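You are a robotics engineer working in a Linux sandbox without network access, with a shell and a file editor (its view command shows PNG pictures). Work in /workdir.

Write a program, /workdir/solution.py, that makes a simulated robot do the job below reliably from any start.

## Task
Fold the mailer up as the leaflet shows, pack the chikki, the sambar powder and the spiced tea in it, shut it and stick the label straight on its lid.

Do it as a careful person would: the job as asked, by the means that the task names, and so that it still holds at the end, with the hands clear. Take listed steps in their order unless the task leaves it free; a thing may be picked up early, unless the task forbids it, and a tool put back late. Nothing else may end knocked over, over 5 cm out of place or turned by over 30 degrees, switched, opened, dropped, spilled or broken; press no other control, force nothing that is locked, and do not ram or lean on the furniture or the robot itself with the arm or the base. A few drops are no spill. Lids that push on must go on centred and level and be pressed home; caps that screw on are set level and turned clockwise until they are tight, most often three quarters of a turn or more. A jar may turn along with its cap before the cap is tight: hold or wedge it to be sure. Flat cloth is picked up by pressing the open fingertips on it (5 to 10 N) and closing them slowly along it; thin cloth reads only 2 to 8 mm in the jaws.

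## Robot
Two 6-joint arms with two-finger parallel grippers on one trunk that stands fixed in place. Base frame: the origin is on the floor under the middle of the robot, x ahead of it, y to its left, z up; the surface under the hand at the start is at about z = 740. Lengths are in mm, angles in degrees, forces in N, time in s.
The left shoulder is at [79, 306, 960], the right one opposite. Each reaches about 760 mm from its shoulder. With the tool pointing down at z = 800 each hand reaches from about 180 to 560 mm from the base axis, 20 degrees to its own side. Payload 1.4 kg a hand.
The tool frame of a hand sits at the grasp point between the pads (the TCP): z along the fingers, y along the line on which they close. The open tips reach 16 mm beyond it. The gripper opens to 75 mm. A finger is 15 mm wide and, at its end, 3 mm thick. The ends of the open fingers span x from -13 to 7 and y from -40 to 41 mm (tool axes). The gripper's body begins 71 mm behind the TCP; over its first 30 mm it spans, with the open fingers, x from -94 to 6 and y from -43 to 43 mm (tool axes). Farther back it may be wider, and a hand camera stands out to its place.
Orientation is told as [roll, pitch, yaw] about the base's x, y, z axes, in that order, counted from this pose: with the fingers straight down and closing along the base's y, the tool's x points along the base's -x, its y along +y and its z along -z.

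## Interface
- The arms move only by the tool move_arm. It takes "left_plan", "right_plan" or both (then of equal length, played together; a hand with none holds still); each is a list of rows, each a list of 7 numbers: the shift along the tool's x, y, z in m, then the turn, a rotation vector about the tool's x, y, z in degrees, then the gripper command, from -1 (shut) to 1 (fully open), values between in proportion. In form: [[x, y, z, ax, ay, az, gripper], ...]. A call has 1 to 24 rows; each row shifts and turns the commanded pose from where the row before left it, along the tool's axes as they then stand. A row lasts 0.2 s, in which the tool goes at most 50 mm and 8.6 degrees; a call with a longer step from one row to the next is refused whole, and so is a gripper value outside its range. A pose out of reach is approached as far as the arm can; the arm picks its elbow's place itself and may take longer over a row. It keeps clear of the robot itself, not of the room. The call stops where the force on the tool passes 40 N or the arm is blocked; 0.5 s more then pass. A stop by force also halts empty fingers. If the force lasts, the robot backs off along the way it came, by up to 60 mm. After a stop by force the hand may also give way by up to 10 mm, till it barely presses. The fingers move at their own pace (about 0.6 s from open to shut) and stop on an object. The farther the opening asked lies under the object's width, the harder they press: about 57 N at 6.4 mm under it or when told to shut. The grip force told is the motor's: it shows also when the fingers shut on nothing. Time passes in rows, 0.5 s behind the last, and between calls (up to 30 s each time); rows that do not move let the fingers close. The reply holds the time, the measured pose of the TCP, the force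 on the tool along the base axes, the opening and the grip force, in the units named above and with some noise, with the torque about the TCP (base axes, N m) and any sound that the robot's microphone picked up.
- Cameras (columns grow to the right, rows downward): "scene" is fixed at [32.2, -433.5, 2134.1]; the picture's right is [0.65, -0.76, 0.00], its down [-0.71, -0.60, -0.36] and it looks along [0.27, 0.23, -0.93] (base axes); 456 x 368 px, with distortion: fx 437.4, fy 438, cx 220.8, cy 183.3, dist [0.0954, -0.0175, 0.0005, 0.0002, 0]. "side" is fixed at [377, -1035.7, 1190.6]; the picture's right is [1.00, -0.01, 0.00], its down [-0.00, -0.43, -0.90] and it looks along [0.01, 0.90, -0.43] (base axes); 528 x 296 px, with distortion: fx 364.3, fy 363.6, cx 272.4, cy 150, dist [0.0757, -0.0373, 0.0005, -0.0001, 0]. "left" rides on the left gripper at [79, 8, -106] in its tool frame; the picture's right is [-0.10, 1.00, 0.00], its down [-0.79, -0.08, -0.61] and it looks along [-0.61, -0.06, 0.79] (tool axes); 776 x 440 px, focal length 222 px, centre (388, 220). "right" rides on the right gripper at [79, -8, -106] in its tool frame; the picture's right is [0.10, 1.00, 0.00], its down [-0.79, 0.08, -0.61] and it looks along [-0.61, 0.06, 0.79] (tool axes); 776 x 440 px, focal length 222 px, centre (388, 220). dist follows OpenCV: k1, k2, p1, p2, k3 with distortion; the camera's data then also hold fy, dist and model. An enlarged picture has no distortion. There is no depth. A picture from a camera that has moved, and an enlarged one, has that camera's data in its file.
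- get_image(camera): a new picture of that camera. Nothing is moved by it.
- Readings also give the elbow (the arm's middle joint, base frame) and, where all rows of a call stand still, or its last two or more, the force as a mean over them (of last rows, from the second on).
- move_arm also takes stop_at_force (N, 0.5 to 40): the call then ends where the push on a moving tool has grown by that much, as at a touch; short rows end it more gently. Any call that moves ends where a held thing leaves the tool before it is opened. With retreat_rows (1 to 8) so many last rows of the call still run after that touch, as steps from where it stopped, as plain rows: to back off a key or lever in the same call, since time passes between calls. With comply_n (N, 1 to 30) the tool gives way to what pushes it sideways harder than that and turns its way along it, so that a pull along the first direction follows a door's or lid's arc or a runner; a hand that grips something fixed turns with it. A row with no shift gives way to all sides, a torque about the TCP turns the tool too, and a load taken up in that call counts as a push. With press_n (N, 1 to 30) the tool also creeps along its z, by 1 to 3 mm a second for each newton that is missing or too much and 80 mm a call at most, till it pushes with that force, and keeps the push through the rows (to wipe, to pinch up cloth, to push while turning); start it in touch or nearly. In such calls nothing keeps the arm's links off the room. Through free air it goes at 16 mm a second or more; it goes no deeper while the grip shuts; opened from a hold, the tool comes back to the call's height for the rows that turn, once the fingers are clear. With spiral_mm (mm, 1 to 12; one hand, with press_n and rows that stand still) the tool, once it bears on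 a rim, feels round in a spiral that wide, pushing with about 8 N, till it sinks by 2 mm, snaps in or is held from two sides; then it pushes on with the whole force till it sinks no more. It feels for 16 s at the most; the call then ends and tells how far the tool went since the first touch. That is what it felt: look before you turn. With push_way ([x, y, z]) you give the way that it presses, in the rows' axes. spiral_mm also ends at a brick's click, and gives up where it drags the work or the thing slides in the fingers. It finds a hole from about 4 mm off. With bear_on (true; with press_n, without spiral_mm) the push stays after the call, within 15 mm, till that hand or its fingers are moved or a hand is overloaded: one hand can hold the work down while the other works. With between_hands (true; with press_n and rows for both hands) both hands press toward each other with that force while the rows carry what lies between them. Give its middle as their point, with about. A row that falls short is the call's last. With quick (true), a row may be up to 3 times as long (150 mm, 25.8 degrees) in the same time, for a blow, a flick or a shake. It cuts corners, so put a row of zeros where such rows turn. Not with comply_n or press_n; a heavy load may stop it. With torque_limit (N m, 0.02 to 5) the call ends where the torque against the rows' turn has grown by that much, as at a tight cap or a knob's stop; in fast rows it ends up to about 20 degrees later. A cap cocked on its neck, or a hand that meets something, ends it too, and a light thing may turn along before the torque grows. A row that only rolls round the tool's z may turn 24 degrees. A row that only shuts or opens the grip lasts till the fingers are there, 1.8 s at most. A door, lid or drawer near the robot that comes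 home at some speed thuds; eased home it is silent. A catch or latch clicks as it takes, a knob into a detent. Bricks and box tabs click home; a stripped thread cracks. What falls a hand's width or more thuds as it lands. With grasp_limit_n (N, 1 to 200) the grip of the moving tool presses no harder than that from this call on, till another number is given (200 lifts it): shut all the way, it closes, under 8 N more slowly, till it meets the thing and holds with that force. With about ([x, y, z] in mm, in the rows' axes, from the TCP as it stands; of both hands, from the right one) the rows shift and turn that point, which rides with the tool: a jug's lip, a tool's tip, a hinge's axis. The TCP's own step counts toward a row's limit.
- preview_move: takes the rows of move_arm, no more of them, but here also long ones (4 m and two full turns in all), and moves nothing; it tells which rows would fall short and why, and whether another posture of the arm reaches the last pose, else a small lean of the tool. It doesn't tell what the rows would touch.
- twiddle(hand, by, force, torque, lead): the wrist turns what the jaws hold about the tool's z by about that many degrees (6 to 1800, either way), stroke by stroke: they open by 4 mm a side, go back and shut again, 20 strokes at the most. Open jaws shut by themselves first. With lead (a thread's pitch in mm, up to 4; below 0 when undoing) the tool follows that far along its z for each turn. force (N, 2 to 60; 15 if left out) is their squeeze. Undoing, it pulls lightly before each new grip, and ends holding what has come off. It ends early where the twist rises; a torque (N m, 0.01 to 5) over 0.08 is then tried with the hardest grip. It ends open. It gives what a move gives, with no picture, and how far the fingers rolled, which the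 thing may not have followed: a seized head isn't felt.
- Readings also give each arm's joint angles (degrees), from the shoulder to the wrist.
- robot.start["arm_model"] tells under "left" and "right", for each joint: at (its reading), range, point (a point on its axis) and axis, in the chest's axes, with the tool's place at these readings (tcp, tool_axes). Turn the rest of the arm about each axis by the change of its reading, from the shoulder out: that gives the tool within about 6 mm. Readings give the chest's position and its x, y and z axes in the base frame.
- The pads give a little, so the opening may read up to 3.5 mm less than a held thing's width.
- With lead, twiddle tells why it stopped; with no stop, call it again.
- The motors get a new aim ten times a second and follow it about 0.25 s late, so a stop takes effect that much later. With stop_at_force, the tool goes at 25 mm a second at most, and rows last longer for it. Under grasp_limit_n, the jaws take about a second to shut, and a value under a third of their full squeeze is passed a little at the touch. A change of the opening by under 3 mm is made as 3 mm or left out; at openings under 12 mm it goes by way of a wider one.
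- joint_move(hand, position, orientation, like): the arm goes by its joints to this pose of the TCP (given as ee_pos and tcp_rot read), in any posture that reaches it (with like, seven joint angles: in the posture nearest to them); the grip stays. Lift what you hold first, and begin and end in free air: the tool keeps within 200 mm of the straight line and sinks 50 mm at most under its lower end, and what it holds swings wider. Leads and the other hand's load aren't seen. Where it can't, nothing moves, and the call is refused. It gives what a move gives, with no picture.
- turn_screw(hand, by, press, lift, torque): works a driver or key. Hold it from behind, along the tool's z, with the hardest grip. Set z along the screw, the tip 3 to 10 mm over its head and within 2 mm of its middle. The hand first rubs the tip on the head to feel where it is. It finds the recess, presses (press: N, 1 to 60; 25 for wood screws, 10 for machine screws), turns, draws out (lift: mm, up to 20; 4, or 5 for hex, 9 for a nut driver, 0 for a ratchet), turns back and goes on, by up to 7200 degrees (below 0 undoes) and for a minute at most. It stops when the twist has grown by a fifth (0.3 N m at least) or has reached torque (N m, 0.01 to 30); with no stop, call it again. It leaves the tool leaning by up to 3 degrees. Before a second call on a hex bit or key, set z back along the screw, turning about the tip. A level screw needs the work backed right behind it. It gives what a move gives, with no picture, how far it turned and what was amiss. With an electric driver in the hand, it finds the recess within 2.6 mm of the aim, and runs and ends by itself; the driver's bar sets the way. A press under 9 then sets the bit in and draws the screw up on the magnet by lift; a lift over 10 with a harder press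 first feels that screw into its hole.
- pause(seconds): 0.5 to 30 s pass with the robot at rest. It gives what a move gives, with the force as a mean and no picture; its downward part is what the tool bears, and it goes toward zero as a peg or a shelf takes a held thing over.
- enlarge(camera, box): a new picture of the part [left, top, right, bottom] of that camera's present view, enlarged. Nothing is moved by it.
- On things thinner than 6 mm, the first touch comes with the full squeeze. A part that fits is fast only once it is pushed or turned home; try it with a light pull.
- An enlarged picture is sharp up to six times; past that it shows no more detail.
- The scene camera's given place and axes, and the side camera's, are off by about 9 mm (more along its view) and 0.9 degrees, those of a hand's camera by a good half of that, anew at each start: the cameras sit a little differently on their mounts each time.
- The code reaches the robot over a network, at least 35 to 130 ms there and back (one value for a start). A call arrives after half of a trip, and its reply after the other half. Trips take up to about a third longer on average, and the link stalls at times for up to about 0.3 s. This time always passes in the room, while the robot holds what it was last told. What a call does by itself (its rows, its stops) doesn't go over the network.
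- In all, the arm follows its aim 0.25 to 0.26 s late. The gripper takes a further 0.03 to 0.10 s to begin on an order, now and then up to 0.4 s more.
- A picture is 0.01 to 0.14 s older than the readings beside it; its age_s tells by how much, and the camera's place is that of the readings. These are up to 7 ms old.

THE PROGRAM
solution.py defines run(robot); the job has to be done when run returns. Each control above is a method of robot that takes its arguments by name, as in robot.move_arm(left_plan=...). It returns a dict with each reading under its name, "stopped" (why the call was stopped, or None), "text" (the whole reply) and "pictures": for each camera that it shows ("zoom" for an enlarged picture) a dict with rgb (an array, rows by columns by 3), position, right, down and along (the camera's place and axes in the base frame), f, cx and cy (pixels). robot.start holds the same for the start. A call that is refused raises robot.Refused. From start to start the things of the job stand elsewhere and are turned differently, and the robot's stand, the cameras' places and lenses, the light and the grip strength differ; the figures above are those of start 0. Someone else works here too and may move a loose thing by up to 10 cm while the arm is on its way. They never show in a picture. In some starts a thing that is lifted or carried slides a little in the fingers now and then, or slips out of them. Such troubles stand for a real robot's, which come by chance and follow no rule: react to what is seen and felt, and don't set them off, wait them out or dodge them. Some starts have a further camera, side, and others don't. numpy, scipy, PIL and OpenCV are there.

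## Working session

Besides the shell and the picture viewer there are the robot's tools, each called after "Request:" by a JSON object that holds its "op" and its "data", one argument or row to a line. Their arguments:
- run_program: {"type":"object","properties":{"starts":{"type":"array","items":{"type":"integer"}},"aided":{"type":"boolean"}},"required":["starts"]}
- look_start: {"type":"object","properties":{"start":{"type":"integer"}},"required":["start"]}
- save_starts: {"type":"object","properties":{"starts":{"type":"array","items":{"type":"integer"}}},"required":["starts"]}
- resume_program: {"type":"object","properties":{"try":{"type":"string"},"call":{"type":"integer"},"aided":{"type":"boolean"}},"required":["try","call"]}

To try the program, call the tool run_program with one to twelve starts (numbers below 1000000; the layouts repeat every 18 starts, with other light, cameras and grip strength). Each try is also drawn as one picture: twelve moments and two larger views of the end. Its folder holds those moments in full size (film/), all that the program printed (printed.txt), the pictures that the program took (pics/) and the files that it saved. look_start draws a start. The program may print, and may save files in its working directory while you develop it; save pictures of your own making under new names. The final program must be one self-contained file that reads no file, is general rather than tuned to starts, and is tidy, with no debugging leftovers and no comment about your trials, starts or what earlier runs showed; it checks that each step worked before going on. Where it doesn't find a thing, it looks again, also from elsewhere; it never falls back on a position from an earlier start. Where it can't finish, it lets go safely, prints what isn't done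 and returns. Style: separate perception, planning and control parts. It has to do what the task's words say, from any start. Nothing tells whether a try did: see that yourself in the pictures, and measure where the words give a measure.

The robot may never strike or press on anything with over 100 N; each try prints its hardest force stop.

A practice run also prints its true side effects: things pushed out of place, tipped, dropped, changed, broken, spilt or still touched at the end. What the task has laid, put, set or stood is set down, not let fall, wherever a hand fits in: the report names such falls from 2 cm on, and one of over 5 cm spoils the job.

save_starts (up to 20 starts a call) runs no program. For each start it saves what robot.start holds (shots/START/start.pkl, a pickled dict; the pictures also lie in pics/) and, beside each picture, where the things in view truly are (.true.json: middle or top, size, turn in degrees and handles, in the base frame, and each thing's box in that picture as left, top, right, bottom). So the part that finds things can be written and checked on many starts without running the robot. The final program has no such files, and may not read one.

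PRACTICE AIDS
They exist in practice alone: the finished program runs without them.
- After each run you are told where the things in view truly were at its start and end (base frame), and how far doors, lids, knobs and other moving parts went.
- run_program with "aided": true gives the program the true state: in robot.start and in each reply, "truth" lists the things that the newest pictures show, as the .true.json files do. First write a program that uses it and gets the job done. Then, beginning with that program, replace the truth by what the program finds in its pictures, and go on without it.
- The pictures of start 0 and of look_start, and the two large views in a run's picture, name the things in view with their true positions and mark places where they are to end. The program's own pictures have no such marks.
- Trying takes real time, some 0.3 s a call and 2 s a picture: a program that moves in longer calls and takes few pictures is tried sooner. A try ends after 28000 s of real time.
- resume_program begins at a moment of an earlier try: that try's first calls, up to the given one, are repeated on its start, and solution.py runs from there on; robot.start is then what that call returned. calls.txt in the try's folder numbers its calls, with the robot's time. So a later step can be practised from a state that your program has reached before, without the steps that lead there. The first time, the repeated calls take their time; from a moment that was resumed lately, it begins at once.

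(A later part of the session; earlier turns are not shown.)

```bash
cd /workdir && cat parts/42_aims.py parts/15_mailer.py parts/40_room.py
```

```text
# ============================================================================
# Planning: aims for a hand, and manoeuvres made of them
# ============================================================================

class Aim:
    """Where a point of the hand is to be, how the tool is turned, how far it is open and how it pushes there."""

    def __init__(self, place, rotation, gap=0.0, on=(0, 0, 16), push=(0, 0, 0)):
        self.on, self.gap, self.push = np.array(on, float), float(gap), np.array(push, float)
        self.place, self.rotation = np.array(place, float), rotation

    @property
    def tcp(self):
        return pose(self.place - self.rotation @ self.on, self.rotation)

    def but(self, **changes):
        return Aim(**{**vars(self), **changes})

    def moved(self, shift):
        return self.but(place=self.place + shift)

    def on_point(self, on):
        """The same pose of the tool, told by another of its points."""
        return self.but(on=on, place=apply(self.tcp, on))

    def backed(self, distance):
        return self.moved(-self.rotation[:, 2] * distance)

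    def pressing(self, force):
        return self.but(push=-EZ * force)

    def into(self, frame):
        """This aim, given in a frame, in the frame's parent."""
        turn = frame[:3, :3]
        return self.but(place=apply(frame, self.place), rotation=turn @ self.rotation, push=turn @ self.push)

    def toward(self, goal, part):
        start = apply(self.tcp, goal.on)
        return Aim(start + (goal.place - start) * part,
                   self.rotation @ rot(turn_of(self.rotation.T @ goal.rotation) * part),
                   self.gap + (goal.gap - self.gap) * part, goal.on, self.push + (goal.push - self.push) * part)


def stance(camera, lean=0, pitch=0):
    """The tool's rotation with its camera toward a heading, its body leaning to +x and its fingers pitched to +y."""
    return rot(EX * pitch) @ rot(EY * lean) @ rot(EZ * (camera - 180)) @ FINGERS_DOWN


def make_stances(tilts):
    """Rotations of the tool, spread evenly over these tilts from straight down."""
    return [rot(vec(cosd(way), sind(way), 0) * tilt) @ rot(EZ * roll) @ FINGERS_DOWN for tilt in tilts
            for way in np.linspace(0, 360, 1 + int(27 * sind(tilt)), endpoint=False) for roll in range(0, 360, 20)]


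STANCES = make_stances((0, 12, 24, 36, 48))


def touch(place, rotation, way=-EZ, gap=0.0):
    """The aim that puts the fingertips' foremost point along a way at a place."""
    local, balls = way @ rotation, hand_balls(gap)[:8]
    weights = np.exp(balls @ local / 1.5)
    middle = weights @ balls / weights.sum()
    return Aim(place, rotation, gap, middle + local * ((balls @ local).max() + 1.8 - middle @ local))


def pinch(name, spot, way, flip, angles, gap=0.0, out=0.0):
    """Fingers on both faces of a panel, at a spot of the flat blank and pointing along a heading there."""
    pointing = vec(cosd(way), sind(way), 0)
    aim = Aim(vec(*spot, CARD / 2) - pointing * out, tool_axes(pointing, EZ * flip), gap)
    return aim.into(placed(name, angles))


def moment(angle, length):
    """The moment, in N mm, with which a crease of this length resists being bent to an angle."""
    return np.sign(angle) * 2.2 * length * np.radians(min(abs(angle), 0.343 * abs(angle) + 7))


def spring_back(angle):
    """The angle at which a crease comes to rest after being held at this one."""
    return 0.635 * (angle - 10.6)


def between(angles, target, parts):
    """Shapes on the way from some crease angles to a target."""
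    return [{name: angles[name] + (angle - angles[name]) * part for name, angle in target.items()} for part in parts]


class Manoeuvre:
    """What one hand does, in the mailer's frame. It has variants, of which the one with most room is chosen."""

    touched, working = (), 30  # what the fingers may meet, and with how many mm of their ends
    leeway, changes = 60, [{}]  # of a hold: how far the hand draws back from it, and the shapes that it lasts through

    def __init__(self, hand, angles):
        """angles: the mailer's crease angles, which looks may keep up to date."""
        self.hand, self.side, self.angles = hand, -hand.sign, angles
        self.variant = self.table = None

    def variants(self):
        raise NotImplementedError

    def stages(self):
        """Telling moments of the present variant: each an aim, and the crease angles that have changed by then."""
        raise NotImplementedError

    def cost(self):
        """How much of its room the present variant is worth less than the best liked."""
        return 0.0

    def tabulate(self):
        variants, costs, groups = list(self.variants()), [], {}
        for index, self.variant in enumerate(variants):
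            costs.append(self.cost())
            for aim, changes in self.stages():
                groups.setdefault((4 * round(aim.gap / 4), *changes.items()), []).append((index, aim.tcp))
        groups = [(gap, {**self.angles, **dict(changes)}, *map(np.array, zip(*rows)))
                  for (gap, *changes), rows in groups.items()]
        return variants, np.array(costs), groups

    def choose(self, frame, blocks, other_arm=None):
        """Takes the best variant and tells its ease: 1 is ample, under 0.25 may brush, under 0 is out of reach."""
        self.table = variants, costs, groups = self.table or self.tabulate()
        eases, postures = np.full(len(variants), 1.3), []
        for _, _, indices, tcps in groups:
            q, margin = self.hand.errors.reading_for(frame @ tcps)
            np.minimum.at(eases, indices, (margin - 3) / 11)
            postures.append(q)
        for (gap, angles, indices, _), q in zip(groups, postures):
            hopeful = eases[indices] > min(0, eases.max() - 0.01)
            if hopeful.any():
                room = Room(frame, angles, blocks, other_arm, self.touched)
                found = room.eases(arm_balls(self.hand.errors, q[hopeful], gap), self.working)
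                np.minimum.at(eases, indices[hopeful], np.min(list(found.values()), 0))
        best = (eases - costs * step(eases, 0, 0.5)).argmax()
        self.variant = variants[best]
        return eases[best]

    def sweep(self, frame):
        """The balls of the arm at each stage."""
        return np.array([self.hand.balls_at(aim.into(frame)) for aim, _ in self.stages()])

    def shapes(self):
        """The first, the middle and the last of the shapes that the mailer goes through."""
        changes = [changes for _, changes in self.stages()]
        return [changes[0], changes[len(changes) // 2], changes[-1]]


def best_of(manoeuvres, frame, blocks):
    """Of manoeuvres with the same end, the ease of the one with most room, and that one."""
    return max(((each.choose(frame, blocks) - each.cost() / 2, each) for each in manoeuvres), key=first)
# ============================================================================
# The mailer: x along its length, y toward the lid, z up from the table
# ============================================================================

CARD = 3.0
SIDES = (1, -1)


class Panel:
    """A panel of the flat blank: its parent, a point of its crease, the way out from there, and its outline."""

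    def __init__(self, parent, crease, out, outline):
        self.parent, self.crease, self.out = parent, vec(*crease, CARD / 2), vec(*out, 0)
        self.axis, self.outline = cross(self.out, EZ), np.array(outline, float)

    def bend(self, angle):
        return turned(self.crease, self.axis * angle)


def mirrored(half, axis):
    """An outline from one half of it."""
    flip = vec(-1, 1) if axis == 0 else vec(1, -1)
    return list(half) + [point * flip for point in np.array(half, float)[::-1]]


def make_panels():
    notch = [(11 * cosd(a), -121.3 + 11 * sind(a)) for a in (0, 36, 72)]
    corner = [(60.3 + 22 * cosd(a), 271.8 + 22 * sind(a)) for a in (0, 30, 60, 90)]
    ear = np.array([(94.8, 62), (146, 62), (150, 66), (150, 103.5), (125, 117.7), (94.8, 120)])
    wing = np.array([(87, 124), (103.5, 129.7), (114, 137), (125, 149.5), (135, 163), (140.8, 173.5), (140.8, 211.5),
                     (87, 230.5)])
    panels = {
        "base": Panel(None, (0, 59), (0, -1), mirrored([(98.2, -59), (98.2, 59)], 0)),
        "front": Panel("base", (0, -59), (0, -1), mirrored([(94.8, -59), (94.8, -121.3)] + notch, 0)),
        "back": Panel("base", (0, 59), (0, 1), mirrored([(94.8, 59), (94.8, 121.7)], 0)),
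        "lid": Panel("back", (0, 121.7), (0, 1), mirrored([(87, 121.7), (87, 236.6)], 0)),
        "flap": Panel("lid", (0, 236.6), (0, 1), mirrored([(82.3, 236.6)] + corner, 0)),
    }
    for s in SIDES:
        def strip(parent, half):
            return Panel(parent, (s * half[0][0], 0), (s, 0), mirrored([(s * x, y) for x, y in half], 1))

        panels["front ear", s] = Panel("front", (s * 94.8, -91), (s, 0), ear * (s, -1))
        panels["back ear", s] = Panel("back", (s * 94.8, 91), (s, 0), ear * (s, 1))
        panels["wing", s] = Panel("lid", (s * 87, 177), (s, 0), wing * (s, 1))
        panels["outer", s] = strip("base", [(98.2, 60.3), (161.2, 60.3)])
        panels["top", s] = strip(("outer", s), [(161.2, 56.4), (168.1, 56.4)])
        panels["inner", s] = strip(("top", s), [(168.1, 56.2), (229.5, 52.5), (229.5, 42), (232, 42), (232, 20),
                                                (229.5, 20)])
    return panels


PANELS = make_panels()
NAMES = list(PANELS)
SLOTS = [np.array([(89.3, 19), (94.5, 19), (94.5, 43), (89.3, 43)]) * (s, t) for s in SIDES for t in SIDES]


def placed(name, angles):
    """The pose that takes a panel from the flat blank to where these crease angles put it.

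    The base has an angle, too: the weight of the lid can tip it up about its back crease.
    """
    panel = PANELS[name]
    bend = panel.bend(angles.get(name, 0.0))
    return bend if panel.parent is None else placed(panel.parent, angles) @ bend


def all_placed(angles):
    frames = {None: np.eye(4)}
    for name, panel in PANELS.items():
        frames[name] = frames[panel.parent] @ panel.bend(angles.get(name, 0.0))
    return np.array([frames[name] for name in NAMES])


def hangs_on(name, other):
    return name is not None and (name == other or hangs_on(PANELS[name].parent, other))


# ============================================================================
# Planning: free room and routes through it
# ============================================================================

def outline_maps():
    """For each panel, how far each point of the flat blank's plane lies outside it."""
    coarse = BLANK.map[2::4, 2::4]
    return np.array([cv2.distanceTransform(np.pad(np.uint8(coarse != index), 60, constant_values=1), cv2.DIST_L2, 5)
                     for index in range(len(NAMES))])


OUTLINE_MAPS = outline_maps()


class Block:
    """An upright box that stands on the table."""

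    def __init__(self, frame, size):
        """frame: at the middle of its foot."""
        self.frame, self.size = frame, np.array(size, float)

    def distance(self, points):
        local = apply(inverse(self.frame), points) - EZ * self.size[2] / 2
        beyond = np.abs(local) - self.size / 2
        return np.linalg.norm(np.maximum(beyond, 0), axis=-1) + np.minimum(beyond.max(-1), 0)


ROBOT_BODY = [Block(pose((0, 0, 0)), (290, 800, 870)), Block(pose((0, 0, 0)), (90, 90, 2000))]


class Room:
    """What an arm must keep clear of."""

    def __init__(self, frame, angles, blocks=(), other_arm=None, touched=()):
        self.table, self.blocks, self.other_arm = frame[2, 3], list(blocks), other_arm
        self.frames, self.touched = frame @ all_placed(angles), touched

    def distances(self, points):
        """For each obstacle, how far the points lie from it."""
        found = {"table": points[..., 2] - self.table}
        for name, frame, outside in zip(NAMES, self.frames, OUTLINE_MAPS):
            flat = apply(inverse(frame), points)
            cell = (flat[..., :2] - BLANK.CORNER + 60).clip(0, vec(*outside.shape[::-1]) - 1).astype(int)
            found[name] = np.hypot(outside[cell[..., 1], cell[..., 0]], flat[..., 2] - CARD / 2) - CARD / 2
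        found["robot"] = np.minimum(*(block.distance(points) for block in ROBOT_BODY)) - 10
        found["robot"][..., -4:] = 1000
        for index, block in enumerate(self.blocks):
            found["thing", index] = block.distance(points)
        if self.other_arm is not None:
            found["other arm"] = arm_distance(points, self.other_arm) - 5
        return found

    def gap(self, balls):
        return min((distance - RADII).min() for name, distance in self.distances(balls).items()
                   if name not in self.touched)

    def eases(self, balls, working):
        """For each obstacle, the room left as a share of what is wanted, which grows away from the fingertips.

        So many mm of the fingers' ends may meet what is to be touched.
        """
        back = np.r_[16 - HAND_BALLS[:, 2], np.full(len(RADII) - len(HAND_BALLS), 200)]
        wanted = 6 + np.minimum(0.2 * back, 16)
        return {name: ((distance - RADII + 3) / wanted)[..., back > (working if name in self.touched else 0)].min(-1)
                for name, distance in self.distances(balls).items()}


def joint_way(postures, step):
    """The way through some postures, without the first, cut into steps."""
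    way = []
    for a, b in zip(postures, postures[1:]):
        count = 1 + int((np.abs(b - a) * (1.5, 1.5, 1.5, 1, 1, 0.7)).max() / step)
        way += [a + (b - a) * (i + 1) / count for i in range(count)]
    return way


def route(room, errors, start, goal, gap, load=None, wanted=22):
    """Postures that lead from one to another with room to spare, or with the most that was found; and that room."""
    def tightest(postures, floor):
        least = wanted
        way = joint_way(postures, 3.5)
        for index in np.argsort((np.arange(len(way)) * 0.618) % 1):
            balls = arm_balls(errors, way[index], gap)
            allowed = min(max(np.linalg.norm(balls - end, axis=1).mean(), 0) * 0.25 + spare
                          for end, spare in zip(ends, spares))
            least = min(least, room_at(way[index], balls) + max(wanted - allowed, 0))
            if least <= floor:
                break
        return least

    def room_at(q, balls):
        if load is None:
            return room.gap(balls)
        return min(room.gap(balls), *(far.min() - 5 for far in room.distances(apply(errors.true_tcp(q), load)).values()))

    def raised(q, back, up):
        tcp = errors.true_tcp(q)
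        posture, margin = errors.reading_for(shifted(tcp, EZ * up - tcp[:3, 2] * back))
        return posture if margin > 0 else q

    ends = [arm_balls(errors, q, gap) for q in (start, goal)]
    spares = [room_at(q, end) - 1 for q, end in zip((start, goal), ends)]
    chance, limits = np.random.default_rng(0), errors.linkage.LIMITS
    ways = [[]] + [[raised(start, a, b), raised(goal, a, b)] for a, b in
                   ((40, 0), (0, 40), (50, 50), (100, 0), (0, 110), (80, 110), (0, 200))]
    for _ in range(150):
        early, late = (raised(q, chance.uniform(0, 110), chance.uniform(0, 120)) for q in (start, goal))
        middle = (early + late) / 2 + chance.normal(size=6) * (20, 15, 15, 25, 25, 25)
        ways.append([early, middle.clip(limits[:, 0] + 5, limits[:, 1] - 5), late])
    best, most = [], -np.inf
    for way in ways:
        least = tightest([start] + way + [goal], most)
        if least > most:
            best, most = way, least
        if most >= wanted - 3:
            break
    return best + [goal], most
```

```bash
cd /workdir && cat parts/60_things.py parts/38_scene.py
```

```text
# ============================================================================
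# Control: finding things, moving cartons, and bringing the mailer to its place
# ============================================================================

def survey(crew):
    """Finds the mailer and the other things, from further views as long as one is missing."""
    scene, shots, missing = crew.scene, [], ["mailer"]
    for view in VIEWS:
        new = crew.overview(*view)
        if "mailer" in missing and not scene.seek_mailer(new, np.r_[-180:180:4], 350):
            continue
        for shot in new if shots else ():
            scene.fit(shot)
        shots += new
        missing = scene.find_things(shots, CARTONS) if len(shots) > 2 else ["things"]
        if not missing:
            break
    require(not missing, "not found: " + ", ".join(missing))
    for hand in crew.hands:
        calibrate(crew, hand)
    scene.find_things(shots, CARTONS)
    scene.surveyed = True


def calibrate(crew, hand):
    """Looks at the blank from several postures, from which the arm's own errors come out."""
    foot, shots = hand.linkage.foot * (1, 1, 0), []
    toward = crew.frame[:3, 3] * (1, 1, 0) - foot
    spot = foot + unit(toward) * min(np.linalg.norm(toward), 420) + EZ * crew.frame[2, 3]
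    for height, pitch, lean, turn in ((55, 0, 0, 0), (80, 0, -25, -90), (80, -25, 15, -30)):
        rotation = (rot(EZ * (heading(toward) + 45 * hand.sign)) @ rot(EY * pitch) @ rot(EX * lean * hand.sign)
                    @ rot(EZ * turn * hand.sign))
        crew.swing(hand, crew.local(Aim(spot + EZ * height, rotation @ FINGERS_DOWN, 75)))
        crew.scene.look(hand)
        shots.append(crew.scene.shot)
    crew.scene.learn_fingertips(hand, shots)
    crew.park(hand)


def seek_carton(crew, name):
    """Finds a carton that has been dropped or moved."""
    for view in VIEWS:
        if crew.scene.find_carton([shot.colours() for shot in crew.overview(*view)], name, tumbled=True):
            return
    raise Unfinished(f"finding the {name}")


def pick_up(crew, name, targets):
    """targets: a function that gives, for a hand, the poses in the mailer's frame where it may set the carton down."""
    scene = crew.scene
    for _ in range(3):
        block = scene.cartons[name]
        ways = [Carry(hand, crew.angles, block.size, crew.local(block.frame), targets(hand)) for hand in crew.hands]
        ease, carry = best_of(ways, crew.frame, scene.blocks(but=name))
        require(ease > -0.5, "no hand reaches it")
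        hand = carry.hand
        crew.release(crew.other(hand))
        crew.make_way(crew.other(hand), carry.sweep(crew.frame))
        crew.swing(hand, carry.take(carry.source, 55).but(gap=75))
        scene.look(hand)
        if not scene.sharpen_carton(name):
            seek_carton(crew, name)
        elif remoteness(block.frame, scene.cartons[name].frame) < 40:
            break
    else:
        raise Trouble("it keeps moving")
    source = crew.local(scene.cartons[name].frame)
    crew.go(hand, carry.take(source, 28), gain=0.8)
    crew.go(hand, carry.take(source), gain=0.5, step=15)
    del scene.cartons[name]
    crew.grip(hand, carry.take(source).but(gap=0), block.size[1] - 8, rows=6, grasp_limit_n=28)
    hand.load, crew.carry = carry.load(), carry
    crew.go(hand, *[carry.take(source, up).but(gap=0) for up in (10, 60)])


def set_down(crew, in_box):
    carry, hand = crew.carry, crew.carry.hand
    crew.swing(hand, carry.put(0, 95 if in_box else 55))
    if in_box:
        crew.look(hand)
        crew.go(hand, carry.put(0, 70), gain=0.8)
    require(hand.gap > carry.size[1] - 8, "it has slipped out")
    crew.go(hand, carry.put(0, 28), gain=0.8, step=20)
    crew.go(hand, carry.put(0), step=8, may_stop=True)
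    hand.load, free = None, crew.here(hand).but(gap=hand.gap + 6)
    crew.go(hand, *[free] * 4, free.backed(18), step=8, may_stop=True)
    crew.go(hand, free.backed(30), free.but(gap=free.gap - 10).backed(60), free.backed(100), grasp_limit_n=200)


def move_carton(crew, name, targets, in_box=False):
    """Carries a carton to a target, from wherever it is now, and sees where it has come to lie."""
    scene = crew.scene
    try:
        if crew.carry is None:
            if name not in scene.cartons:
                return seek_carton(crew, name)
            pick_up(crew, name, targets)
        hand, target = crew.carry.hand, crew.carry.variant[4]
        set_down(crew, in_box)
    finally:
        if crew.carry and (crew.carry.hand.load is None or crew.carry.hand.gap < crew.carry.size[1] - 8):
            crew.carry.hand.load = crew.carry = None
    scene.expect({}, 0)
    scene.look(hand)
    if not scene.find_carton([scene.shot.colours()], name, (crew.frame @ target)[:3, 3]):
        seek_carton(crew, name)


def clear_ground(crew, frames, balls):
    """Moves aside the cartons that lie where the mailer is to go, or the arms."""
    scene, ground = crew.scene, crew.scene.ground
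    free = needed_ground(ground, frames, crew.angles, np.concatenate([balls, crew.needed]))
    for name in [name for name in CARTONS if name not in scene.packed]:
        def clear():
            block = scene.cartons.get(name)
            return block and free[tuple(ground.cell(apply(block.frame, CORNERS * block.size)).T)].min() > 0

        def spots(hand):
            return [crew.local(spot) for spot in spare_spots(ground, free, hand, scene.blocks(but=name))]

        crew.ensure(f"moving the {name} aside", clear, lambda: move_carton(crew, name, spots), 5,
                    lambda: crew.carry is None)


def shove(crew, nudges):
    """Both hands push the flat blank along by its notches."""
    move = nudges[0].move
    for nudge_ in nudges:
        crew.swing(nudge_.hand, nudge_.aim(0, 16, 50))
    before = crew.frame.copy()
    for hand in crew.hands:
        crew.look(hand)
    require(remoteness(before, crew.frame) < 25, "the mailer has moved")
    for each in nudges:
        crew.go(each.hand, each.aim(0, 16, 10), gain=0.8)
    crew.together({each.hand: [each.aim(0, 16), each.aim(0, 16).pressing(3)] for each in nudges}, step=10)
    parts, ways = np.linspace(0, 1, 2 + int(remoteness(np.eye(4), move) / 10)), {}
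    for each in nudges:
        aims = [each.aim(0, 16)] + [each.aim(part) for part in parts]
        ahead = [unit(b.place - a.place + 1e-6) for a, b in zip(aims, aims[1:])]
        ways[each.hand] = [aim.but(push=1.5 * way - 3 * EZ) for aim, way in zip(aims, ahead + ahead[-1:])]
    try:
        crew.together(ways)
        crew.together({each.hand: [each.aim(1, 0, 2), each.aim(1, 4, 12), each.aim(1, 4, 70)] for each in nudges})
    finally:
        crew.scene.place_mailer(crew.frame @ move, 12, 4)
    for hand in crew.hands:
        crew.look(hand)


def drag(crew, grip, goal):
    """One hand pulls the mailer along by a wall."""
    hand = grip.hand
    crew.engage(grip)
    crew.take_hold(grip, 1)
    aim, move = crew.here(hand).pressing(1), crew.local(goal)
    for parts in (np.linspace(0, 1, 6)[1:], [1]):
        crew.go(hand, *[aim.into(blend(np.eye(4), move, part)) for part in parts], step=15, gain=vec(0.8, 0.8, 0))
    crew.scene.place_mailer(goal, 6, 2)
    crew.release(hand)
    crew.look(hand)


def bring_nearer(crew):
    """Gets the mailer nearer to its place, in the way that its present shape allows."""
    scene, goal = crew.scene, crew.place
    way = [blend(crew.frame, goal, part) for part in np.linspace(0, 1, 6)]
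    if crew.angles["front"] < 60:
        nudges = plan_shove(crew.hands, crew.frame, goal, scene.ground, scene.fixed())
        require(nudges, "there is no way to shove it")
        way += [crew.frame @ blend(np.eye(4), nudges[0].move, part) for part in (0.5, 1)]
        before = crew.frame.copy()
        clear_ground(crew, way, np.concatenate([each.sweep(crew.frame) for each in nudges]))
        require(remoteness(before, crew.frame) < 25, "the mailer has moved")
        shove(crew, nudges)
    else:
        grips = [WallGrip(hand, crew.angles) for hand in crew.hands if rolled(crew.angles, -hand.sign)]
        grips = grips or [Straddle(hand, crew.angles) for hand in crew.hands]
        grip = max(grips, key=lambda each: min(each.choose(frame, scene.fixed()) for frame in (goal, crew.frame)))
        clear_ground(crew, way, grip.sweep(crew.frame))
        drag(crew, grip, goal)


def keep_place(crew, slack=45):
    """Sees to it that the mailer lies at its place, and no carton in the way."""
    crew.ensure("bringing the mailer within reach", lambda: remoteness(crew.frame, crew.place) < slack,
                lambda: bring_nearer(crew), 6, lambda: remoteness(crew.frame, crew.place) < 100)
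    clear_ground(crew, [crew.frame], crew.needed)


def move_for(crew, steps, depth):
    """Chooses the place for some steps, and brings the mailer there."""
    scene = crew.scene
    crew.place = choose_place(steps, crew.frame.copy(), crew.angles, scene.ground, scene.fixed(), depth)
    crew.needed = np.concatenate([best_of(each, crew.place, scene.fixed())[1].sweep(crew.place) for each in steps])
    keep_place(crew, 22)


# ============================================================================
# Perception: the whole scene, kept up to date by looks
# ============================================================================

class Shot:
    """A picture of a hand's camera, with the arm's posture at the time."""

    def __init__(self, picture, hand):
        self.view, self.hand = View(picture), hand
        self.q = hand.linkage.solve(camera_pose(picture) @ inverse(hand.errors.mount))[0]

    def camera(self):
        return self.hand.errors.true_tcp(self.q) @ self.hand.errors.true_mount()

    def colours(self):
        return Colours(self.view, self.camera())


class Scene:
    """The mailer's pose and crease angles, the other things, and the arms' own errors."""

    def __init__(self, robot, hands):
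        self.robot, self.hands = robot, hands
        self.belief = Belief([hand.errors for hand in hands])
        self.frame, self.angles, self.palettes = np.eye(4), {}, {}
        self.ground = self.feeder = self.leaflet = self.label = None
        self.surveyed = False
        self.cartons, self.packed = {}, {}  # blocks on the table; blocks in the box, in its frame
        self.place_mailer(pose((400, 40, 740), rot(EZ * -90)), 300, 90)

    def fixed(self):
        """The blocks that stay where they are: the feeder with its label's free end, then the leaflet."""
        if self.feeder is None:
            return []
        return [Block(self.feeder @ pose((0, -15, 0)), FEEDER + (4, 34, 4))] + [self.leaflet] * bool(self.leaflet)

    def blocks(self, but=None):
        return self.fixed() + [block for name, block in self.cartons.items() if name != but]

    def publish(self):
        self.frame[:] = self.belief.frame
        self.angles.update(self.belief.angles)
        for hand in self.hands:
            hand.rebase()

    def place_mailer(self, frame, shift, turn):
        self.belief.assume([0, 1, 3], [*frame[:2, 3], heading(frame[:, 0])], [shift, shift, turn])
        self.publish()

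    def expect(self, angles, spread, shift=2.0):
        """Takes in what a manoeuvre should have done, and that it may have shifted the mailer."""
        for name, angle in angles.items():
            self.belief.expect(name, angle, spread)
        self.belief.loosen(shift, shift / 2.5)
        self.publish()

    def expect_lid(self, back, slope, others):
        """Takes in what a hand that holds the lid tells: roughly the back wall's angle, better the lid's own slope."""
        belief, indices = self.belief, [self.belief.index(name) for name in ("back", "lid")]
        belief.assume(indices, [back, slope - back], [8, 10])
        belief.observe(lambda: vec(belief.values[indices].sum()), vec(slope), 3.0, indices)
        self.expect({"base": 1, "front": self.angles["front"], **others}, 4, 1.5)

    def snap(self, hand):
        shot = Shot(self.robot.get_image(camera=hand.name)["pictures"][hand.name], hand)
        view, hand.q = shot.view, shot.q
        self.belief.new_posture(hand.errors, shot.q)
        into_view = inverse(shot.camera())
        for each in self.hands:
            view.hide(apply(into_view, each.balls()), RADII)
        if hand in self.palettes:
            view.table, view.card = self.palettes[hand]
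        else:
            seen = apply(into_view, np.mgrid[300:600:8, -450:450:8, 740:741].reshape(3, -1).T)
            view.learn_table(view.at(view.project(seen[view.shows(seen)])))
        return shot

    # ---- the mailer

    def trial(self, shot, start, prepare, rounds=8, scatter=None):
        """A fit from a changed belief: its evidence, its quality, its number of edge points, and its state."""
        belief = self.belief
        belief.values[:], belief.covariance = start[0], start[1].copy()
        prepare()
        fit = Fit(belief, shot.view, shot.hand.errors, shot.camera)
        fit.learn_card()
        if scatter is not None:
            fit.scatter(scatter)
        fit.refine(1 if scatter is None else 0.6, rounds)
        matches = fit.sketch().matches()
        fit.accept()
        return ((matches - 0.4).sum(), matches.sum() / (len(matches) + 5), len(matches),
                (belief.values.copy(), belief.covariance))

    def fit(self, shot, guesses=()):
        """Fits the mailer to a shot; tells whether it was found, or None if too little of it should show.

        guesses: other crease angles that a manoeuvre may have left, if it failed.
        """
        belief, chance = self.belief, np.random.default_rng(0)
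        start = belief.values.copy(), belief.covariance.copy()

        def suppose(guess):
            for name, angle in guess.items():
                belief.expect(name, angle, 8)

        def loosen():
            local = belief.part[shot.hand.errors][Errors.LOCAL]
            belief.loosen(5, 1.5, [1] + [6] * (len(NAMES) - 1))
            belief.covariance[local, local] += vec(0.5, 0.5, 0.5, 2, 2, 2) ** 2

        def seek():
            place = Fit(belief, shot.view, shot.hand.errors, shot.camera).locate(belief.values[3] + np.r_[-36:37:4], 130)
            belief.assume([0, 1, 3], place, [12, 12, 4])

        _, quality, count, state = best = self.trial(shot, start, lambda: None)
        if guesses:
            other = max((self.trial(shot, start, lambda: suppose(guess)) for guess in guesses), key=first)
            _, quality, count, state = other if other[0] > best[0] + 4 else best
        for index, prepare in enumerate([loosen, seek] + [loosen] * 6):
            if quality > (0.55 if index else 0.68) or count < 30:
                break
            _, better, points, found = self.trial(shot, start, prepare, 14, chance if index > 1 else None)
            if better - 0.12 > quality and points > count / 2:
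                quality, state = better - 0.12, found
        belief.values[:], belief.covariance = state if quality > 0.38 else start
        self.publish()
        self.quality, self.points = quality, count
        return None if count < 60 and quality <= 0.38 else quality > 0.38

    def seek_mailer(self, shots, yaws, reach):
        """Finds the mailer anew in shots from above; tells whether it did."""
        belief = self.belief
        start = belief.values.copy(), belief.covariance.copy()
        for lead in shots:
            belief.values[:], belief.covariance = start[0], start[1].copy()
            place = Fit(belief, lead.view, lead.hand.errors, lead.camera).locate(yaws, reach)
            belief.assume([0, 1, 3], place, [25, 25, 5])
            if all(self.fit(shot) for shot in sorted(shots, key=lambda shot: shot is not lead)):
                for shot in shots:
                    self.palettes.setdefault(shot.hand, (shot.view.table, shot.view.card))
                return True
        belief.values[:], belief.covariance = start
        self.publish()
        return False

    def look(self, hand, guesses=()):
        """Brings all up to date from a hand's camera; tells as fit does."""
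        self.shot = shot = self.snap(hand)
        self.belief.loosen(0.3, 0.1, [0.2] + [1.2] * (len(NAMES) - 1))
        found = self.fit(shot, guesses)
        if self.ground is not None:
            self.watch_things(shot.colours())
        return found

    def learn_fingertips(self, hand, shots):
        """Sets a camera's place on its hand right by where the open fingertips show."""
        view, tips = shots[0].view, [(5.7, side * 39.5, 16) for side in SIDES]

        def pixels():
            return view.project(apply(inverse(hand.errors.true_mount()), tips)).ravel()

        seen = find_fingertips([shot.view for shot in shots], pixels().reshape(2, 2)).ravel()
        off = (seen - pixels()).reshape(2, 2)
        if np.abs(off[0] - off[1]).max() < 9:
            self.belief.observe(pixels, seen, 0.7, self.belief.part[hand.errors][Errors.MOUNT])
            self.publish()

    # ---- the other things

    def find_things(self, shots, names):
        """Maps the table, and finds the feeder, the leaflet and these cartons; tells what it didn't find."""
        sights, missing = [shot.colours() for shot in shots], []
        self.ground = Ground(sights, self.frame[2, 3])
        self.feeder, share = self.ground.feeder(sights)
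        self.leaflet = self.ground.leaflet(sights, (self.feeder @ LABEL_ON_FEEDER)[:3, 3])
        for name in names:
            if not self.find_carton(sights, name):
                missing.append(name)
        return missing if share > 0.2 else missing + ["label"]

    def find_carton(self, sights, name, near=None, tumbled=False):
        block, share = self.ground.carton(sights, name, near, tumbled)
        if share > 0.22:
            self.cartons[name] = block
        return share > 0.22

    def watch_things(self, sight):
        """Seeks each thing anew where bare table shows in its place."""
        def gone(block):
            spots = apply(block.frame, (CORNERS * (0.5, 0.5, 0) + EZ * 0.7) * block.size)
            return sight.at(spots, sight.like["table"]).mean() > 0.4

        for name, block in list(self.cartons.items()):
            if gone(block):
                self.find_carton([sight], name, block.frame[:3, 3])
        if gone(Block(self.feeder, FEEDER)):
            frame, share = self.ground.feeder([sight], self.feeder[:3, 3])
            self.feeder = frame if share > 0.35 else self.feeder

    def sharpen_carton(self, name):
        """Fits a carton to the last shot, which is from near by; tells whether it shows there."""
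        sight, block = self.shot.colours(), self.cartons[name]
        frame, _, share = fit_outlines([Outline(sight, sight.evidence(name), block.size)], block.frame, 8, 12)
        if share > 0.3:
            self.cartons[name] = Block(frame, block.size)
        return share > 0.3

    def find_label(self, frame, shift=6, turn=5):
        """The pose of the label, lying flat near this one, in the last shot; and how well it shows."""
        sight = self.shot.colours()
        found, _, share = fit_outlines([Outline(sight, sight.whiteness(frame), LABEL)], frame, shift, turn)
        return found, share
```

```bash
cd /workdir && cat parts/46_layout.py parts/34_belief.py; sed -n 195,228p dev/ops.py; cat dev/sh.sh
```

```text
# ============================================================================
# Planning: where on the table the work is done, and how things get there
# ============================================================================

FLAT = dict.fromkeys(NAMES, 0.0)
STARTED = {**FLAT, "front": 13, ("inner", 1): 14, ("inner", -1): 14}
FRONT_UP = {**STARTED, "front": 87, "back": 16, "lid": -16}
BACK_UP = {**FRONT_UP, "back": 84, "lid": -29}
EARS_IN = {**BACK_UP, **dict.fromkeys(ears(1) + ears(-1), 86)}
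WALLS_UP = {**EARS_IN, **dict.fromkeys(walls(1) + walls(-1) + ["back"], 90)}
LID_UP = {**WALLS_UP, "lid": 3}
WINGS_IN = {**LID_UP, ("wing", 1): 90, ("wing", -1): 90}


def foresee_walls(left, right):
    """The steps that fold the walls, each as the manoeuvres that can do it, with the mailer as it will then be."""
    found = [PushOver(right, STARTED), Straddle(right, FRONT_UP), Lever(right, FLAT, "front"), Lever(left, FLAT, "back")]
    for hand in (left, right):
        side = -hand.sign
        found += [Scoop(hand, EARS_IN), Lever(hand, FLAT, ("inner", side))]
        found += [Roll(hand, {**EARS_IN, **strip_shape(side, 52, 16, 14)})]
        found += [EarFold(hand, BACK_UP, name) for name in ears(side)]
    return [[LiftBack(left, FRONT_UP), LiftBack(right, FRONT_UP)]] + [[each] for each in found]


def foresee_lid(left, right, angles):
    """Likewise the steps that close the lid, from these angles on."""
    found = [Shut(right, {**WINGS_IN, "flap": 66}), LidFold(right, WINGS_IN, "flap")]
    for hand in (left, right):
        wing = "wing", -hand.sign
        found += [WingRoll(hand, {**LID_UP, wing: 62}), LidFold(hand, LID_UP, wing)]
    return [[LidRaise(left, dict(angles)), LidRaise(right, dict(angles))]] + [[each] for each in found]


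def rim_points(frame, angles):
    """Points along the edges of the mailer's panels."""
    frames = (frame @ all_placed(angles))[BLANK.panel[::4]]
    return np.einsum("nij,nj->ni", frames[:, :3, :3], BLANK.points[::4]) + frames[:, :3, 3]


def elbow_room(frame, angles, blocks):
    """How far the mailer is from the nearest block."""
    points = rim_points(frame, angles) + EZ * 5
    return min(block.distance(points).min() for block in blocks)


def remoteness(a, b):
    """About how far the mailer's parts go between two poses."""
    change = difference(a, b)
    return np.hypot(np.linalg.norm(change[:2]), 2.6 * change[5])


def choose_place(steps, frame, angles, ground, blocks, depth):
    """The pose at which these steps have most room; the present one if that is nearly as good.

    depth: how far behind the table's edge the middle of the base is to lie.
    """
    def hardship(candidate, limit=np.inf):
        total = (max(depth - ground.inside(apply(candidate, [(-98, 0, 0), (98, 0, 0)])).min(), 0) / 25) ** 2
        total += (max(25 - elbow_room(candidate, angles, blocks), 0) / 25) ** 2 + remoteness(frame, candidate) / 3000
        for manoeuvres in steps:
            if total < limit:
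                total += max(1 - best_of(manoeuvres, candidate, blocks)[0], 0) ** 2
        return total

    def placed_at(place):
        return pose((*place[:2], frame[2, 3]), rot(EZ * place[2]))

    best, least = None, np.inf
    for place in itertools.product((350, 310, 400), (20, 90), (-90,)):
        total = hardship(placed_at(place), least)
        if total < least:
            best, least = vec(*place), total
    for size in (30, 30, 15, 15):
        for way in np.vstack([np.diag((1, 1, 0.3)), -np.diag((1, 1, 0.3))]):
            total = hardship(placed_at(best + way * size), least)
            if total < least:
                best, least = best + way * size, total
    return frame if hardship(frame, least + 0.1) < least + 0.1 else placed_at(best)


# Corners in the flat blank's outline: where a fingertip sits in each, and the ways it can push there
NOTCHES = [(vec(s * 156, e * 65.5, 0), np.array([(-s, 0, 0), (0, -e, 0)])) for s in SIDES for e in SIDES]
NOTCHES += [(vec(s * 88.5, 236.5, 0), np.array([(-s, 0, 0), (-0.33 * s, -0.94, 0)])) for s in SIDES]
NOTCHES += [(vec(0, -116, 0), np.array([(0.7, 0.7, 0), (-0.7, 0.7, 0)]))]


class Nudge(Manoeuvre):
    """A fingertip in a notch of the flat blank, which it pushes along through a move."""

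    touched, working = ["table"] + NAMES, 14

    def __init__(self, hand, notch, move):
        super().__init__(hand, FLAT)
        (self.spot, self.ways), self.move = notch, move

    def variants(self):
        return STANCES

    def cost(self):
        return 1.5 * (1 + self.variant[2, 2])

    def place(self, part, back=0):
        return apply(blend(np.eye(4), self.move, part), self.spot - unit(self.ways.sum(0)) * back)

    def aim(self, part, back=0, up=0):
        return touch(self.place(part, back) + EZ * up, self.variant)

    def stages(self):
        return [(Aim(place + EZ * 4, self.variant, 0, (0, 0, 14)), {}) for place in self.places]

    def tabulate(self):
        self.places = [self.place(0, 16), self.place(0.5), self.place(1)]
        return super().tabulate()


def can_push(notches, move):
    """Whether fingertips in these notches can overcome the blank's friction all through a move."""
    def wrenches(points, forces):
        return np.c_[forces[:, :2], np.cross(points, forces)[:, 2] / 150]

    pushes = np.vstack([wrenches(spot, ways @ rot(EZ * slip)) for spot, ways in notches for slip in (-6, 6)])
    change = difference(np.eye(4), move)
    for part in (0, 1):
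        sliding = change[:3] @ rot(change[3:] * part) + np.cross(np.radians(change[3:]), BLANK.inside)
        forces, missing = nnls(pushes.T, wrenches(BLANK.inside, units(sliding)).mean(0))
        if missing > 0.02 or forces.sum() > 2.5:
            return False
    return True


def plan_shove(hands, frame, goal, ground, blocks):
    """The two hands' parts in the shove that gets the flat blank nearest to a goal; None if there is none."""
    shifts = [(0, 0, 0)] + [vec(cosd(way), sind(way), 0) * far for far in (25, 55) for way in range(0, 360, 45)]
    ends = [shifted(blend(frame, goal, part), shift) for part in (1, 0.75, 0.55, 0.4, 0.25) for shift in shifts]
    wanted = min(elbow_room(frame, FLAT, blocks) - 1, elbow_room(goal, FLAT, blocks) - 1, 10)
    for end in sorted(ends, key=lambda each: remoteness(each, goal)):
        move, way = inverse(frame) @ end, [blend(frame, end, part) for part in (0, 0.25, 0.5, 0.75, 1)]
        if (abs(heading(move[:, 0])) > 62 or remoteness(end, goal) > 0.9 * remoteness(frame, goal)
                or min(elbow_room(each, FLAT, blocks) for each in way) < wanted):
            continue
        usable = [index for index, (spot, _) in enumerate(NOTCHES)
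                  if min(ground.inside(apply(each, spot)) for each in way) > 25]
        pairs = [pair for pair in itertools.permutations(usable, 2) if can_push([NOTCHES[i] for i in pair], move)]
        nudges = {(hand, i): Nudge(hand, NOTCHES[i], move) for pair in pairs for hand, i in zip(hands, pair)}
        eases = {key: nudge.choose(frame, blocks) - nudge.cost() for key, nudge in nudges.items()}
        for pair in sorted(pairs, key=lambda pair: -min(eases[key] for key in zip(hands, pair)))[:4]:
            one, other = (nudges[key] for key in zip(hands, pair))
            if min(one.choose(frame, blocks), other.choose(frame, blocks, one.sweep(frame))) > 0.45:
                return one, other
    return None


def needed_ground(ground, frames, angles, balls):
    """How far each cell of the table is from what the mailer and the arms need of it near the top."""
    taken = np.zeros(ground.bare.shape, np.uint8)
    low = balls[..., 2] - RADII < ground.level + 38
    spots = [(centre, radius + 10) for centre, radius in zip(balls[low], np.broadcast_to(RADII, low.shape)[low])]
    for frame in frames:
        points = np.vstack([rim_points(frame, angles), apply(frame, BLANK.inside[::3])])
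        spots += [(point, 16) for point in points]
    for centre, radius in spots:
        cv2.circle(taken, ground.cell(centre)[::-1].tolist(), int(radius / ground.CELL + 0.5), 1, -1)
    return cv2.distanceTransform(1 - taken, cv2.DIST_L2, 5) * ground.CELL


def spare_spots(ground, free, hand, blocks):
    """Poses for a carton on bare table that isn't needed, where this hand reaches it well."""
    reach = ground.points - hand.linkage.foot * (1, 1, 0)
    room = np.min([free - 12, ground.bare - 12, *(block.distance(ground.points + EZ * 5) - 30 for block in blocks)], 0)
    comfort = (np.abs(np.linalg.norm(reach[..., :2], axis=-1) - 340) + 0.3 * np.abs(reach[..., 1])
               + 20 * np.maximum(50 - room, 0) + 5 * np.maximum(260 - ground.points[..., 0], 0))
    spots = []
    for _ in range(3):
        cell = np.unravel_index(comfort.argmin(), comfort.shape)
        spots += [pose(ground.points[cell] + EZ, rot(EZ * (heading(reach[cell]) + turn))) for turn in (0, 180)]
        comfort[np.linalg.norm(ground.points - ground.points[cell], axis=-1) < 40] = np.inf
    return spots

# ============================================================================
# Perception: what is known of the mailer and of the robot's own errors
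# ============================================================================

class Belief:
    """A Kalman filter over the mailer's place, its crease angles and the errors of each camera's pose."""

    PLACE, FOLDS = slice(0, 4), slice(4, 4 + len(NAMES))

    def __init__(self, eyes):
        """eyes: for each camera an object with the values of its errors and their SPREAD."""
        spreads = [np.r_[100, 100, 6, 50, np.full(len(NAMES), 0.3)]] + [eye.SPREAD for eye in eyes]
        ends = np.cumsum([len(spread) for spread in spreads])
        self.values, self.covariance = np.zeros(ends[-1]), np.diag(np.concatenate(spreads) ** 2)
        self.values[2] = 740
        self.part = {eye: np.arange(start, end) for eye, start, end in zip(eyes, ends, ends[1:])}
        for eye, part in self.part.items():
            eye.values = self.values[part[0]:part[-1] + 1]

    @property
    def frame(self):
        return pose(self.values[:3], rot(EZ * self.values[3]))

    @property
    def angles(self):
        return dict(zip(NAMES, self.values[self.FOLDS].tolist()))

    def index(self, name):
        return self.FOLDS.start + NAMES.index(name)

    def spread(self, name):
        return np.sqrt(self.covariance[self.index(name), self.index(name)])

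    def assume(self, index, value, spread):
        self.values[index] = value
        self.covariance[index], self.covariance[:, index] = 0, 0
        self.covariance[index, index] = np.square(spread)

    def expect(self, name, angle, spread):
        self.assume(self.index(name), angle, spread)

    def loosen(self, shift=0.0, turn=0.0, folds=0.0):
        """Allows for what may have moved unseen."""
        added = np.r_[shift, shift, 0, turn, np.broadcast_to(folds, len(NAMES))] ** 2
        self.covariance[np.diag_indices(len(added))] += added

    def new_posture(self, errors, q):
        local, kept = self.part[errors][errors.LOCAL], 0.97 * errors.likeness(q)
        self.values[local] *= kept
        self.covariance[local] *= kept
        self.covariance[:, local] *= kept
        self.covariance[local, local] += (1 - kept ** 2) * errors.SPREAD[errors.LOCAL] ** 2
        errors.posture = q

    def slopes(self, measure, indices):
        """How a function of the belief changes with each of these values."""
        start = measure()
        result = np.zeros((len(start), len(self.values)))
        for index in indices:
            self.values[index] += 0.01
            result[:, index] = (measure() - start) / 0.01
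            self.values[index] -= 0.01
        return result

    def observe(self, measure, seen, noise, indices):
        """Takes in that a function of the belief was seen to have this value."""
        prior, information = self.values.copy(), np.diag(np.broadcast_to(noise, len(seen)) ** -2.0)
        for _ in range(3):
            slopes = self.slopes(measure, indices)
            across = self.covariance @ slopes.T
            surprise = seen - measure() + slopes @ (self.values - prior)
            self.values[:] = prior + across @ np.linalg.solve(slopes @ across + np.linalg.inv(information), surprise)
        self.settle(slopes, information)

    def settle(self, slopes, information):
        """Narrows the covariance by what a measurement told."""
        across = self.covariance @ slopes.T
        self.covariance -= across @ np.linalg.solve(np.eye(len(slopes)) + information @ slopes @ across,
                                                    information @ across.T)
        self.covariance = (self.covariance + self.covariance.T) / 2


class Fit:
    """Bends the belief till its sketch of the mailer lies on the edges in one picture."""

    NOISE = 2.0  # pixels; well above the scatter, since neighbouring points err alike

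    def __init__(self, belief, view, eye, camera):
        """camera: a function that gives the camera's pose in the base frame as now believed."""
        self.belief, self.view, self.camera = belief, view, camera
        self.prior = belief.values.copy()
        start = inverse(camera()) @ belief.frame
        rigid = belief.slopes(lambda: difference(start, inverse(camera()) @ belief.frame),
                              np.r_[0:4, belief.part[eye]])
        self.slopes = np.vstack([rigid, np.eye(len(self.prior))[belief.FOLDS]])
        self.across = belief.covariance @ self.slopes.T
        self.information = np.zeros((len(self.slopes),) * 2)

    def sketch(self):
        return Sketch(self.view, inverse(self.belief.frame) @ self.camera(), self.belief.angles)

    def learn_card(self):
        frames = all_placed(self.belief.angles)[BLANK.panel_at(BLANK.inside)]
        points = np.einsum("nij,nj->ni", frames[:, :3, :3], BLANK.inside) + frames[:, :3, 3]
        seen = apply(inverse(self.camera()) @ self.belief.frame, points)
        self.view.learn_card(self.view.at(self.view.project(seen[self.view.shows(seen)])))

    def refine(self, width=1.0, rounds=8):
        """Draws each edge point to the edges near it, the likelier the harder, while the search narrows."""
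        values, spread = self.belief.values, self.slopes @ self.across
        search, same = spread * width ** 2, np.eye(len(spread))
        for _ in range(rounds):
            sketch = self.sketch()
            if len(sketch.pixels) < 10:
                return
            slopes, start = sketch.slopes, self.slopes @ (values - self.prior)
            variance = np.minimum(dot(slopes @ search, slopes), 25 ** 2) + 0.6
            offsets, strengths = sketch.edges(min(2.5 * np.sqrt(variance.max()) + 2, 60))
            change = start
            for _ in range(3):
                misses = offsets - (slopes @ (change - start))[:, None]
                chances = strengths * np.exp(-0.5 * misses ** 2 / variance[:, None])
                total = chances.sum(1) + 1e-9
                targets = dot(chances, offsets) / total + slopes @ start
                weights = total / (total + 0.15) * np.minimum(total, 1) ** 0.3 / (self.NOISE ** 2 + 2 * variance)
                self.information = slopes.T @ (slopes * weights[:, None])
                pull = np.linalg.solve(same + self.information @ spread, slopes.T @ (weights * targets))
                change = spread @ pull
            values[:] = self.prior + self.across @ pull
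            search = 0.35 * search + 0.65 * width * np.linalg.solve(same + spread @ self.information, spread)

    def locate(self, yaws, reach):
        """Moves the believed mailer to where its outline best covers the card-coloured part of the table."""
        belief, cell = self.belief, 6
        frame, camera = belief.frame, self.camera()
        count = int(reach / cell) + 60
        ground = np.mgrid[-count:count + 1, -count:count + 1].transpose(1, 2, 0) * cell + frame[:2, 3]
        seen = apply(inverse(camera), np.dstack([ground, np.full(ground.shape[:2], frame[2, 3])]))
        evidence = (self.view.cardness(self.view.at(self.view.project(seen))) - 0.5) * self.view.shows(seen)
        frames, found = all_placed(belief.angles), []
        for yaw in yaws:
            shadow = np.zeros((121, 121), np.uint8)
            for place, panel in zip(frames, PANELS.values()):
                corners = apply(pose(frame[:3, 3], rot(EZ * yaw)) @ place, np.insert(panel.outline, 2, CARD, 1))
                rays = corners - camera[:3, 3]
                cast_on = camera[:3, 3] + rays * (frame[2, 3] - camera[2, 3]) / np.minimum(rays[:, 2:], -20)
                cv2.fillPoly(shadow, [np.int32((cast_on - frame[:3, 3])[:, 1::-1] / cell + 60.5)], 1)
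            pattern = 2 * np.float32(shadow) - cv2.dilate(shadow, np.ones((11, 11)))
            _, score, _, where = cv2.minMaxLoc(cv2.matchTemplate(np.float32(evidence), pattern, cv2.TM_CCORR))
            found.append((score, *ground[where[1] + 60, where[0] + 60], yaw))
        return max(found)[1:]

    def scatter(self, chance):
        """Starts from a belief drawn at random, to get out of a wrong fit."""
        root = np.linalg.cholesky(self.slopes @ self.across + 1e-6 * np.eye(len(self.slopes)))
        self.belief.values[:] += 0.6 * self.across @ np.linalg.solve(root.T, chance.normal(size=len(root)))

    def accept(self):
        self.belief.settle(self.slopes, self.information)
    swing(h,scoop(pitch,255,40),keep=True); look(h,'scoop'); T=Track(h); T(scoop(pitch,245,10)); T(scoop(pitch,242,2),gain=0.6)
    T(scoop(pitch,228,1),scoop(pitch,218,2).but(push=(-s*1,0,0)),step=6,gain=0)
    a=grip(way[0],pitch); T(*[scoop(pitch,218,2).toward(a,t) for t in (.25,.5,.75,1,1,1)],gain=0,tag='shut')
    for a,b in zip(way,way[1:]):
        T(*[grip({k:a[k]+(b[k]-a[k])*t for k in a},pitch) for t in (.25,.5,.75,1)],gain=0.5,step=20)
    wait(3); show(h); end=strip(s,52,16,14)
    T(*[grip({k:b[k]+(end[k]-b[k])*t for k in a},pitch) for t in (.25,.5,.75,1)],gain=0,step=20)
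    go(h,*[grip(end,pitch,25)]*3,grip(end,pitch,25,45),ok=True); expect({k:(v,7) for k,v in end.items()}); moved(2,1); look(h,'raised')
def roll_aim(s,alpha,lean,pitch,outer=90,d=42,gap=None,y0=-8,off=0):
    """the inner finger's tip on the inner wall at absolute angle alpha, the outer finger at the outer wall"""
    ang=strip(s,outer,alpha-outer); Fr=placed(('inner',s),ang); tip=apply(Fr,(s*(168.1+d),y0,-off)); Rt=side_tool(s,lean,pitch); k=-np.sign(Rt[0,1]*s)
    if gap is None:
        top=apply(placed(('outer',s),ang),(s*161.2,y0,0)); across=-k*Rt[:,1]
        gap=np.clip(max((top-tip)@across,(s*99.7-tip[0])/across[0])+np.interp(alpha,(170,200),(10,0)),0,70)
    back=np.interp(alpha,(150,210),(3.5,0))
    return Aim(tip,Rt,gap,(0,k*(gap/2+back),16))
def roll_side(h,s):
    nm=('inner',s); names=[nm,('outer',s),('top',s)]; o0=ANG['outer',s]; a0=sum(ANG[k] for k in names)
    path=[(a0,38,o0,60),(110,35,70,60),(135,32,80,60),(160,27,87,60),(180,22,87,None),(200,14,87,None),(220,6,88,None),(240,0,89,None),(255,0,90,None),(270,0,90,None)]
    def opts(pitch): return [(roll_aim(s,a,l,pitch,o,gap=g),strip(s,o,a-o),names+[('front ear',s),('back ear',s)]*(a>170),80) for a,l,o,g in path]
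    pitch=best_of(h,{p:opts(p) for p in range(-10,25,5)},'roll')
    first=lambda off:roll_aim(s,sum(ANG[k] for k in names),38,pitch,ANG['outer',s],gap=60,off=off,d=46)
    swing(h,first(25),keep=True); look(h,'roll'); T=Track(h); T(first(12))
    for a,l,o,g in path[1:]:
        x=roll_aim(s,a,l,pitch,o,gap=g,d=46); ang=strip(s,o,a-o); n=placed(nm,ang)[:3,2]; f=n*moment((a-o)/2,112)/46
        x=x.but(push=f*(np.interp(a,(180,220),(1,0)),1,1)-EX*s*np.interp(a,(135,180,220),(0,1.5,0))-EZ*np.interp(a,(180,240),(0,3)))
        T(x,gain=0.5 if a<200 else vec(0,0,0.5),tag=a if a>170 else None,step=10,ok=True); sound()
        if a in(240,): zoom('side',(s*60,0,40),50)
    T(*[x.but(gap=0,place=apply(x.tcp,(0,0,16)),on=(0,0,16))]*4,gain=0,tag='pinch',ok=True); sound(); zoom('side',(s*60,0,40),50); wait(2)
    x=here(h).but(push=(0,0,0)); go(h,*[x.but(gap=30)]*4,tag='open',ok=True); go(h,x.but(gap=30).moved(-x.rotation[:,2]*75),tag='up'); expect({k:(90,4) for k in names}); moved(2,1); look(h,'rolled')
def sound():
    for l in m.reply['text'].split('\n'):
        if 'click' in l or 'sound' in l.lower() or 'hear' in l: P('   SOUND',l[:200])
def ear_hold(h,name,sweep,N=14):
#!/bin/bash
# sh.sh run start from to : log lines between call numbers
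awk -v a=$3 -v b=$4 '{ if (match($0,/#[0-9]+/)) n=substr($0,RSTART+1,RLENGTH-1)+0; if (n>=a && n<=b) print }' runs/$1_start$2/log.txt | grep -v "TEXT stopped" | sed 's/the commanded pose is now.*//; s/(the readings are.*//; s/  */ /g; s/\[ /[/g; s/ \]/]/g' | cut -c1-${W:-190}
```

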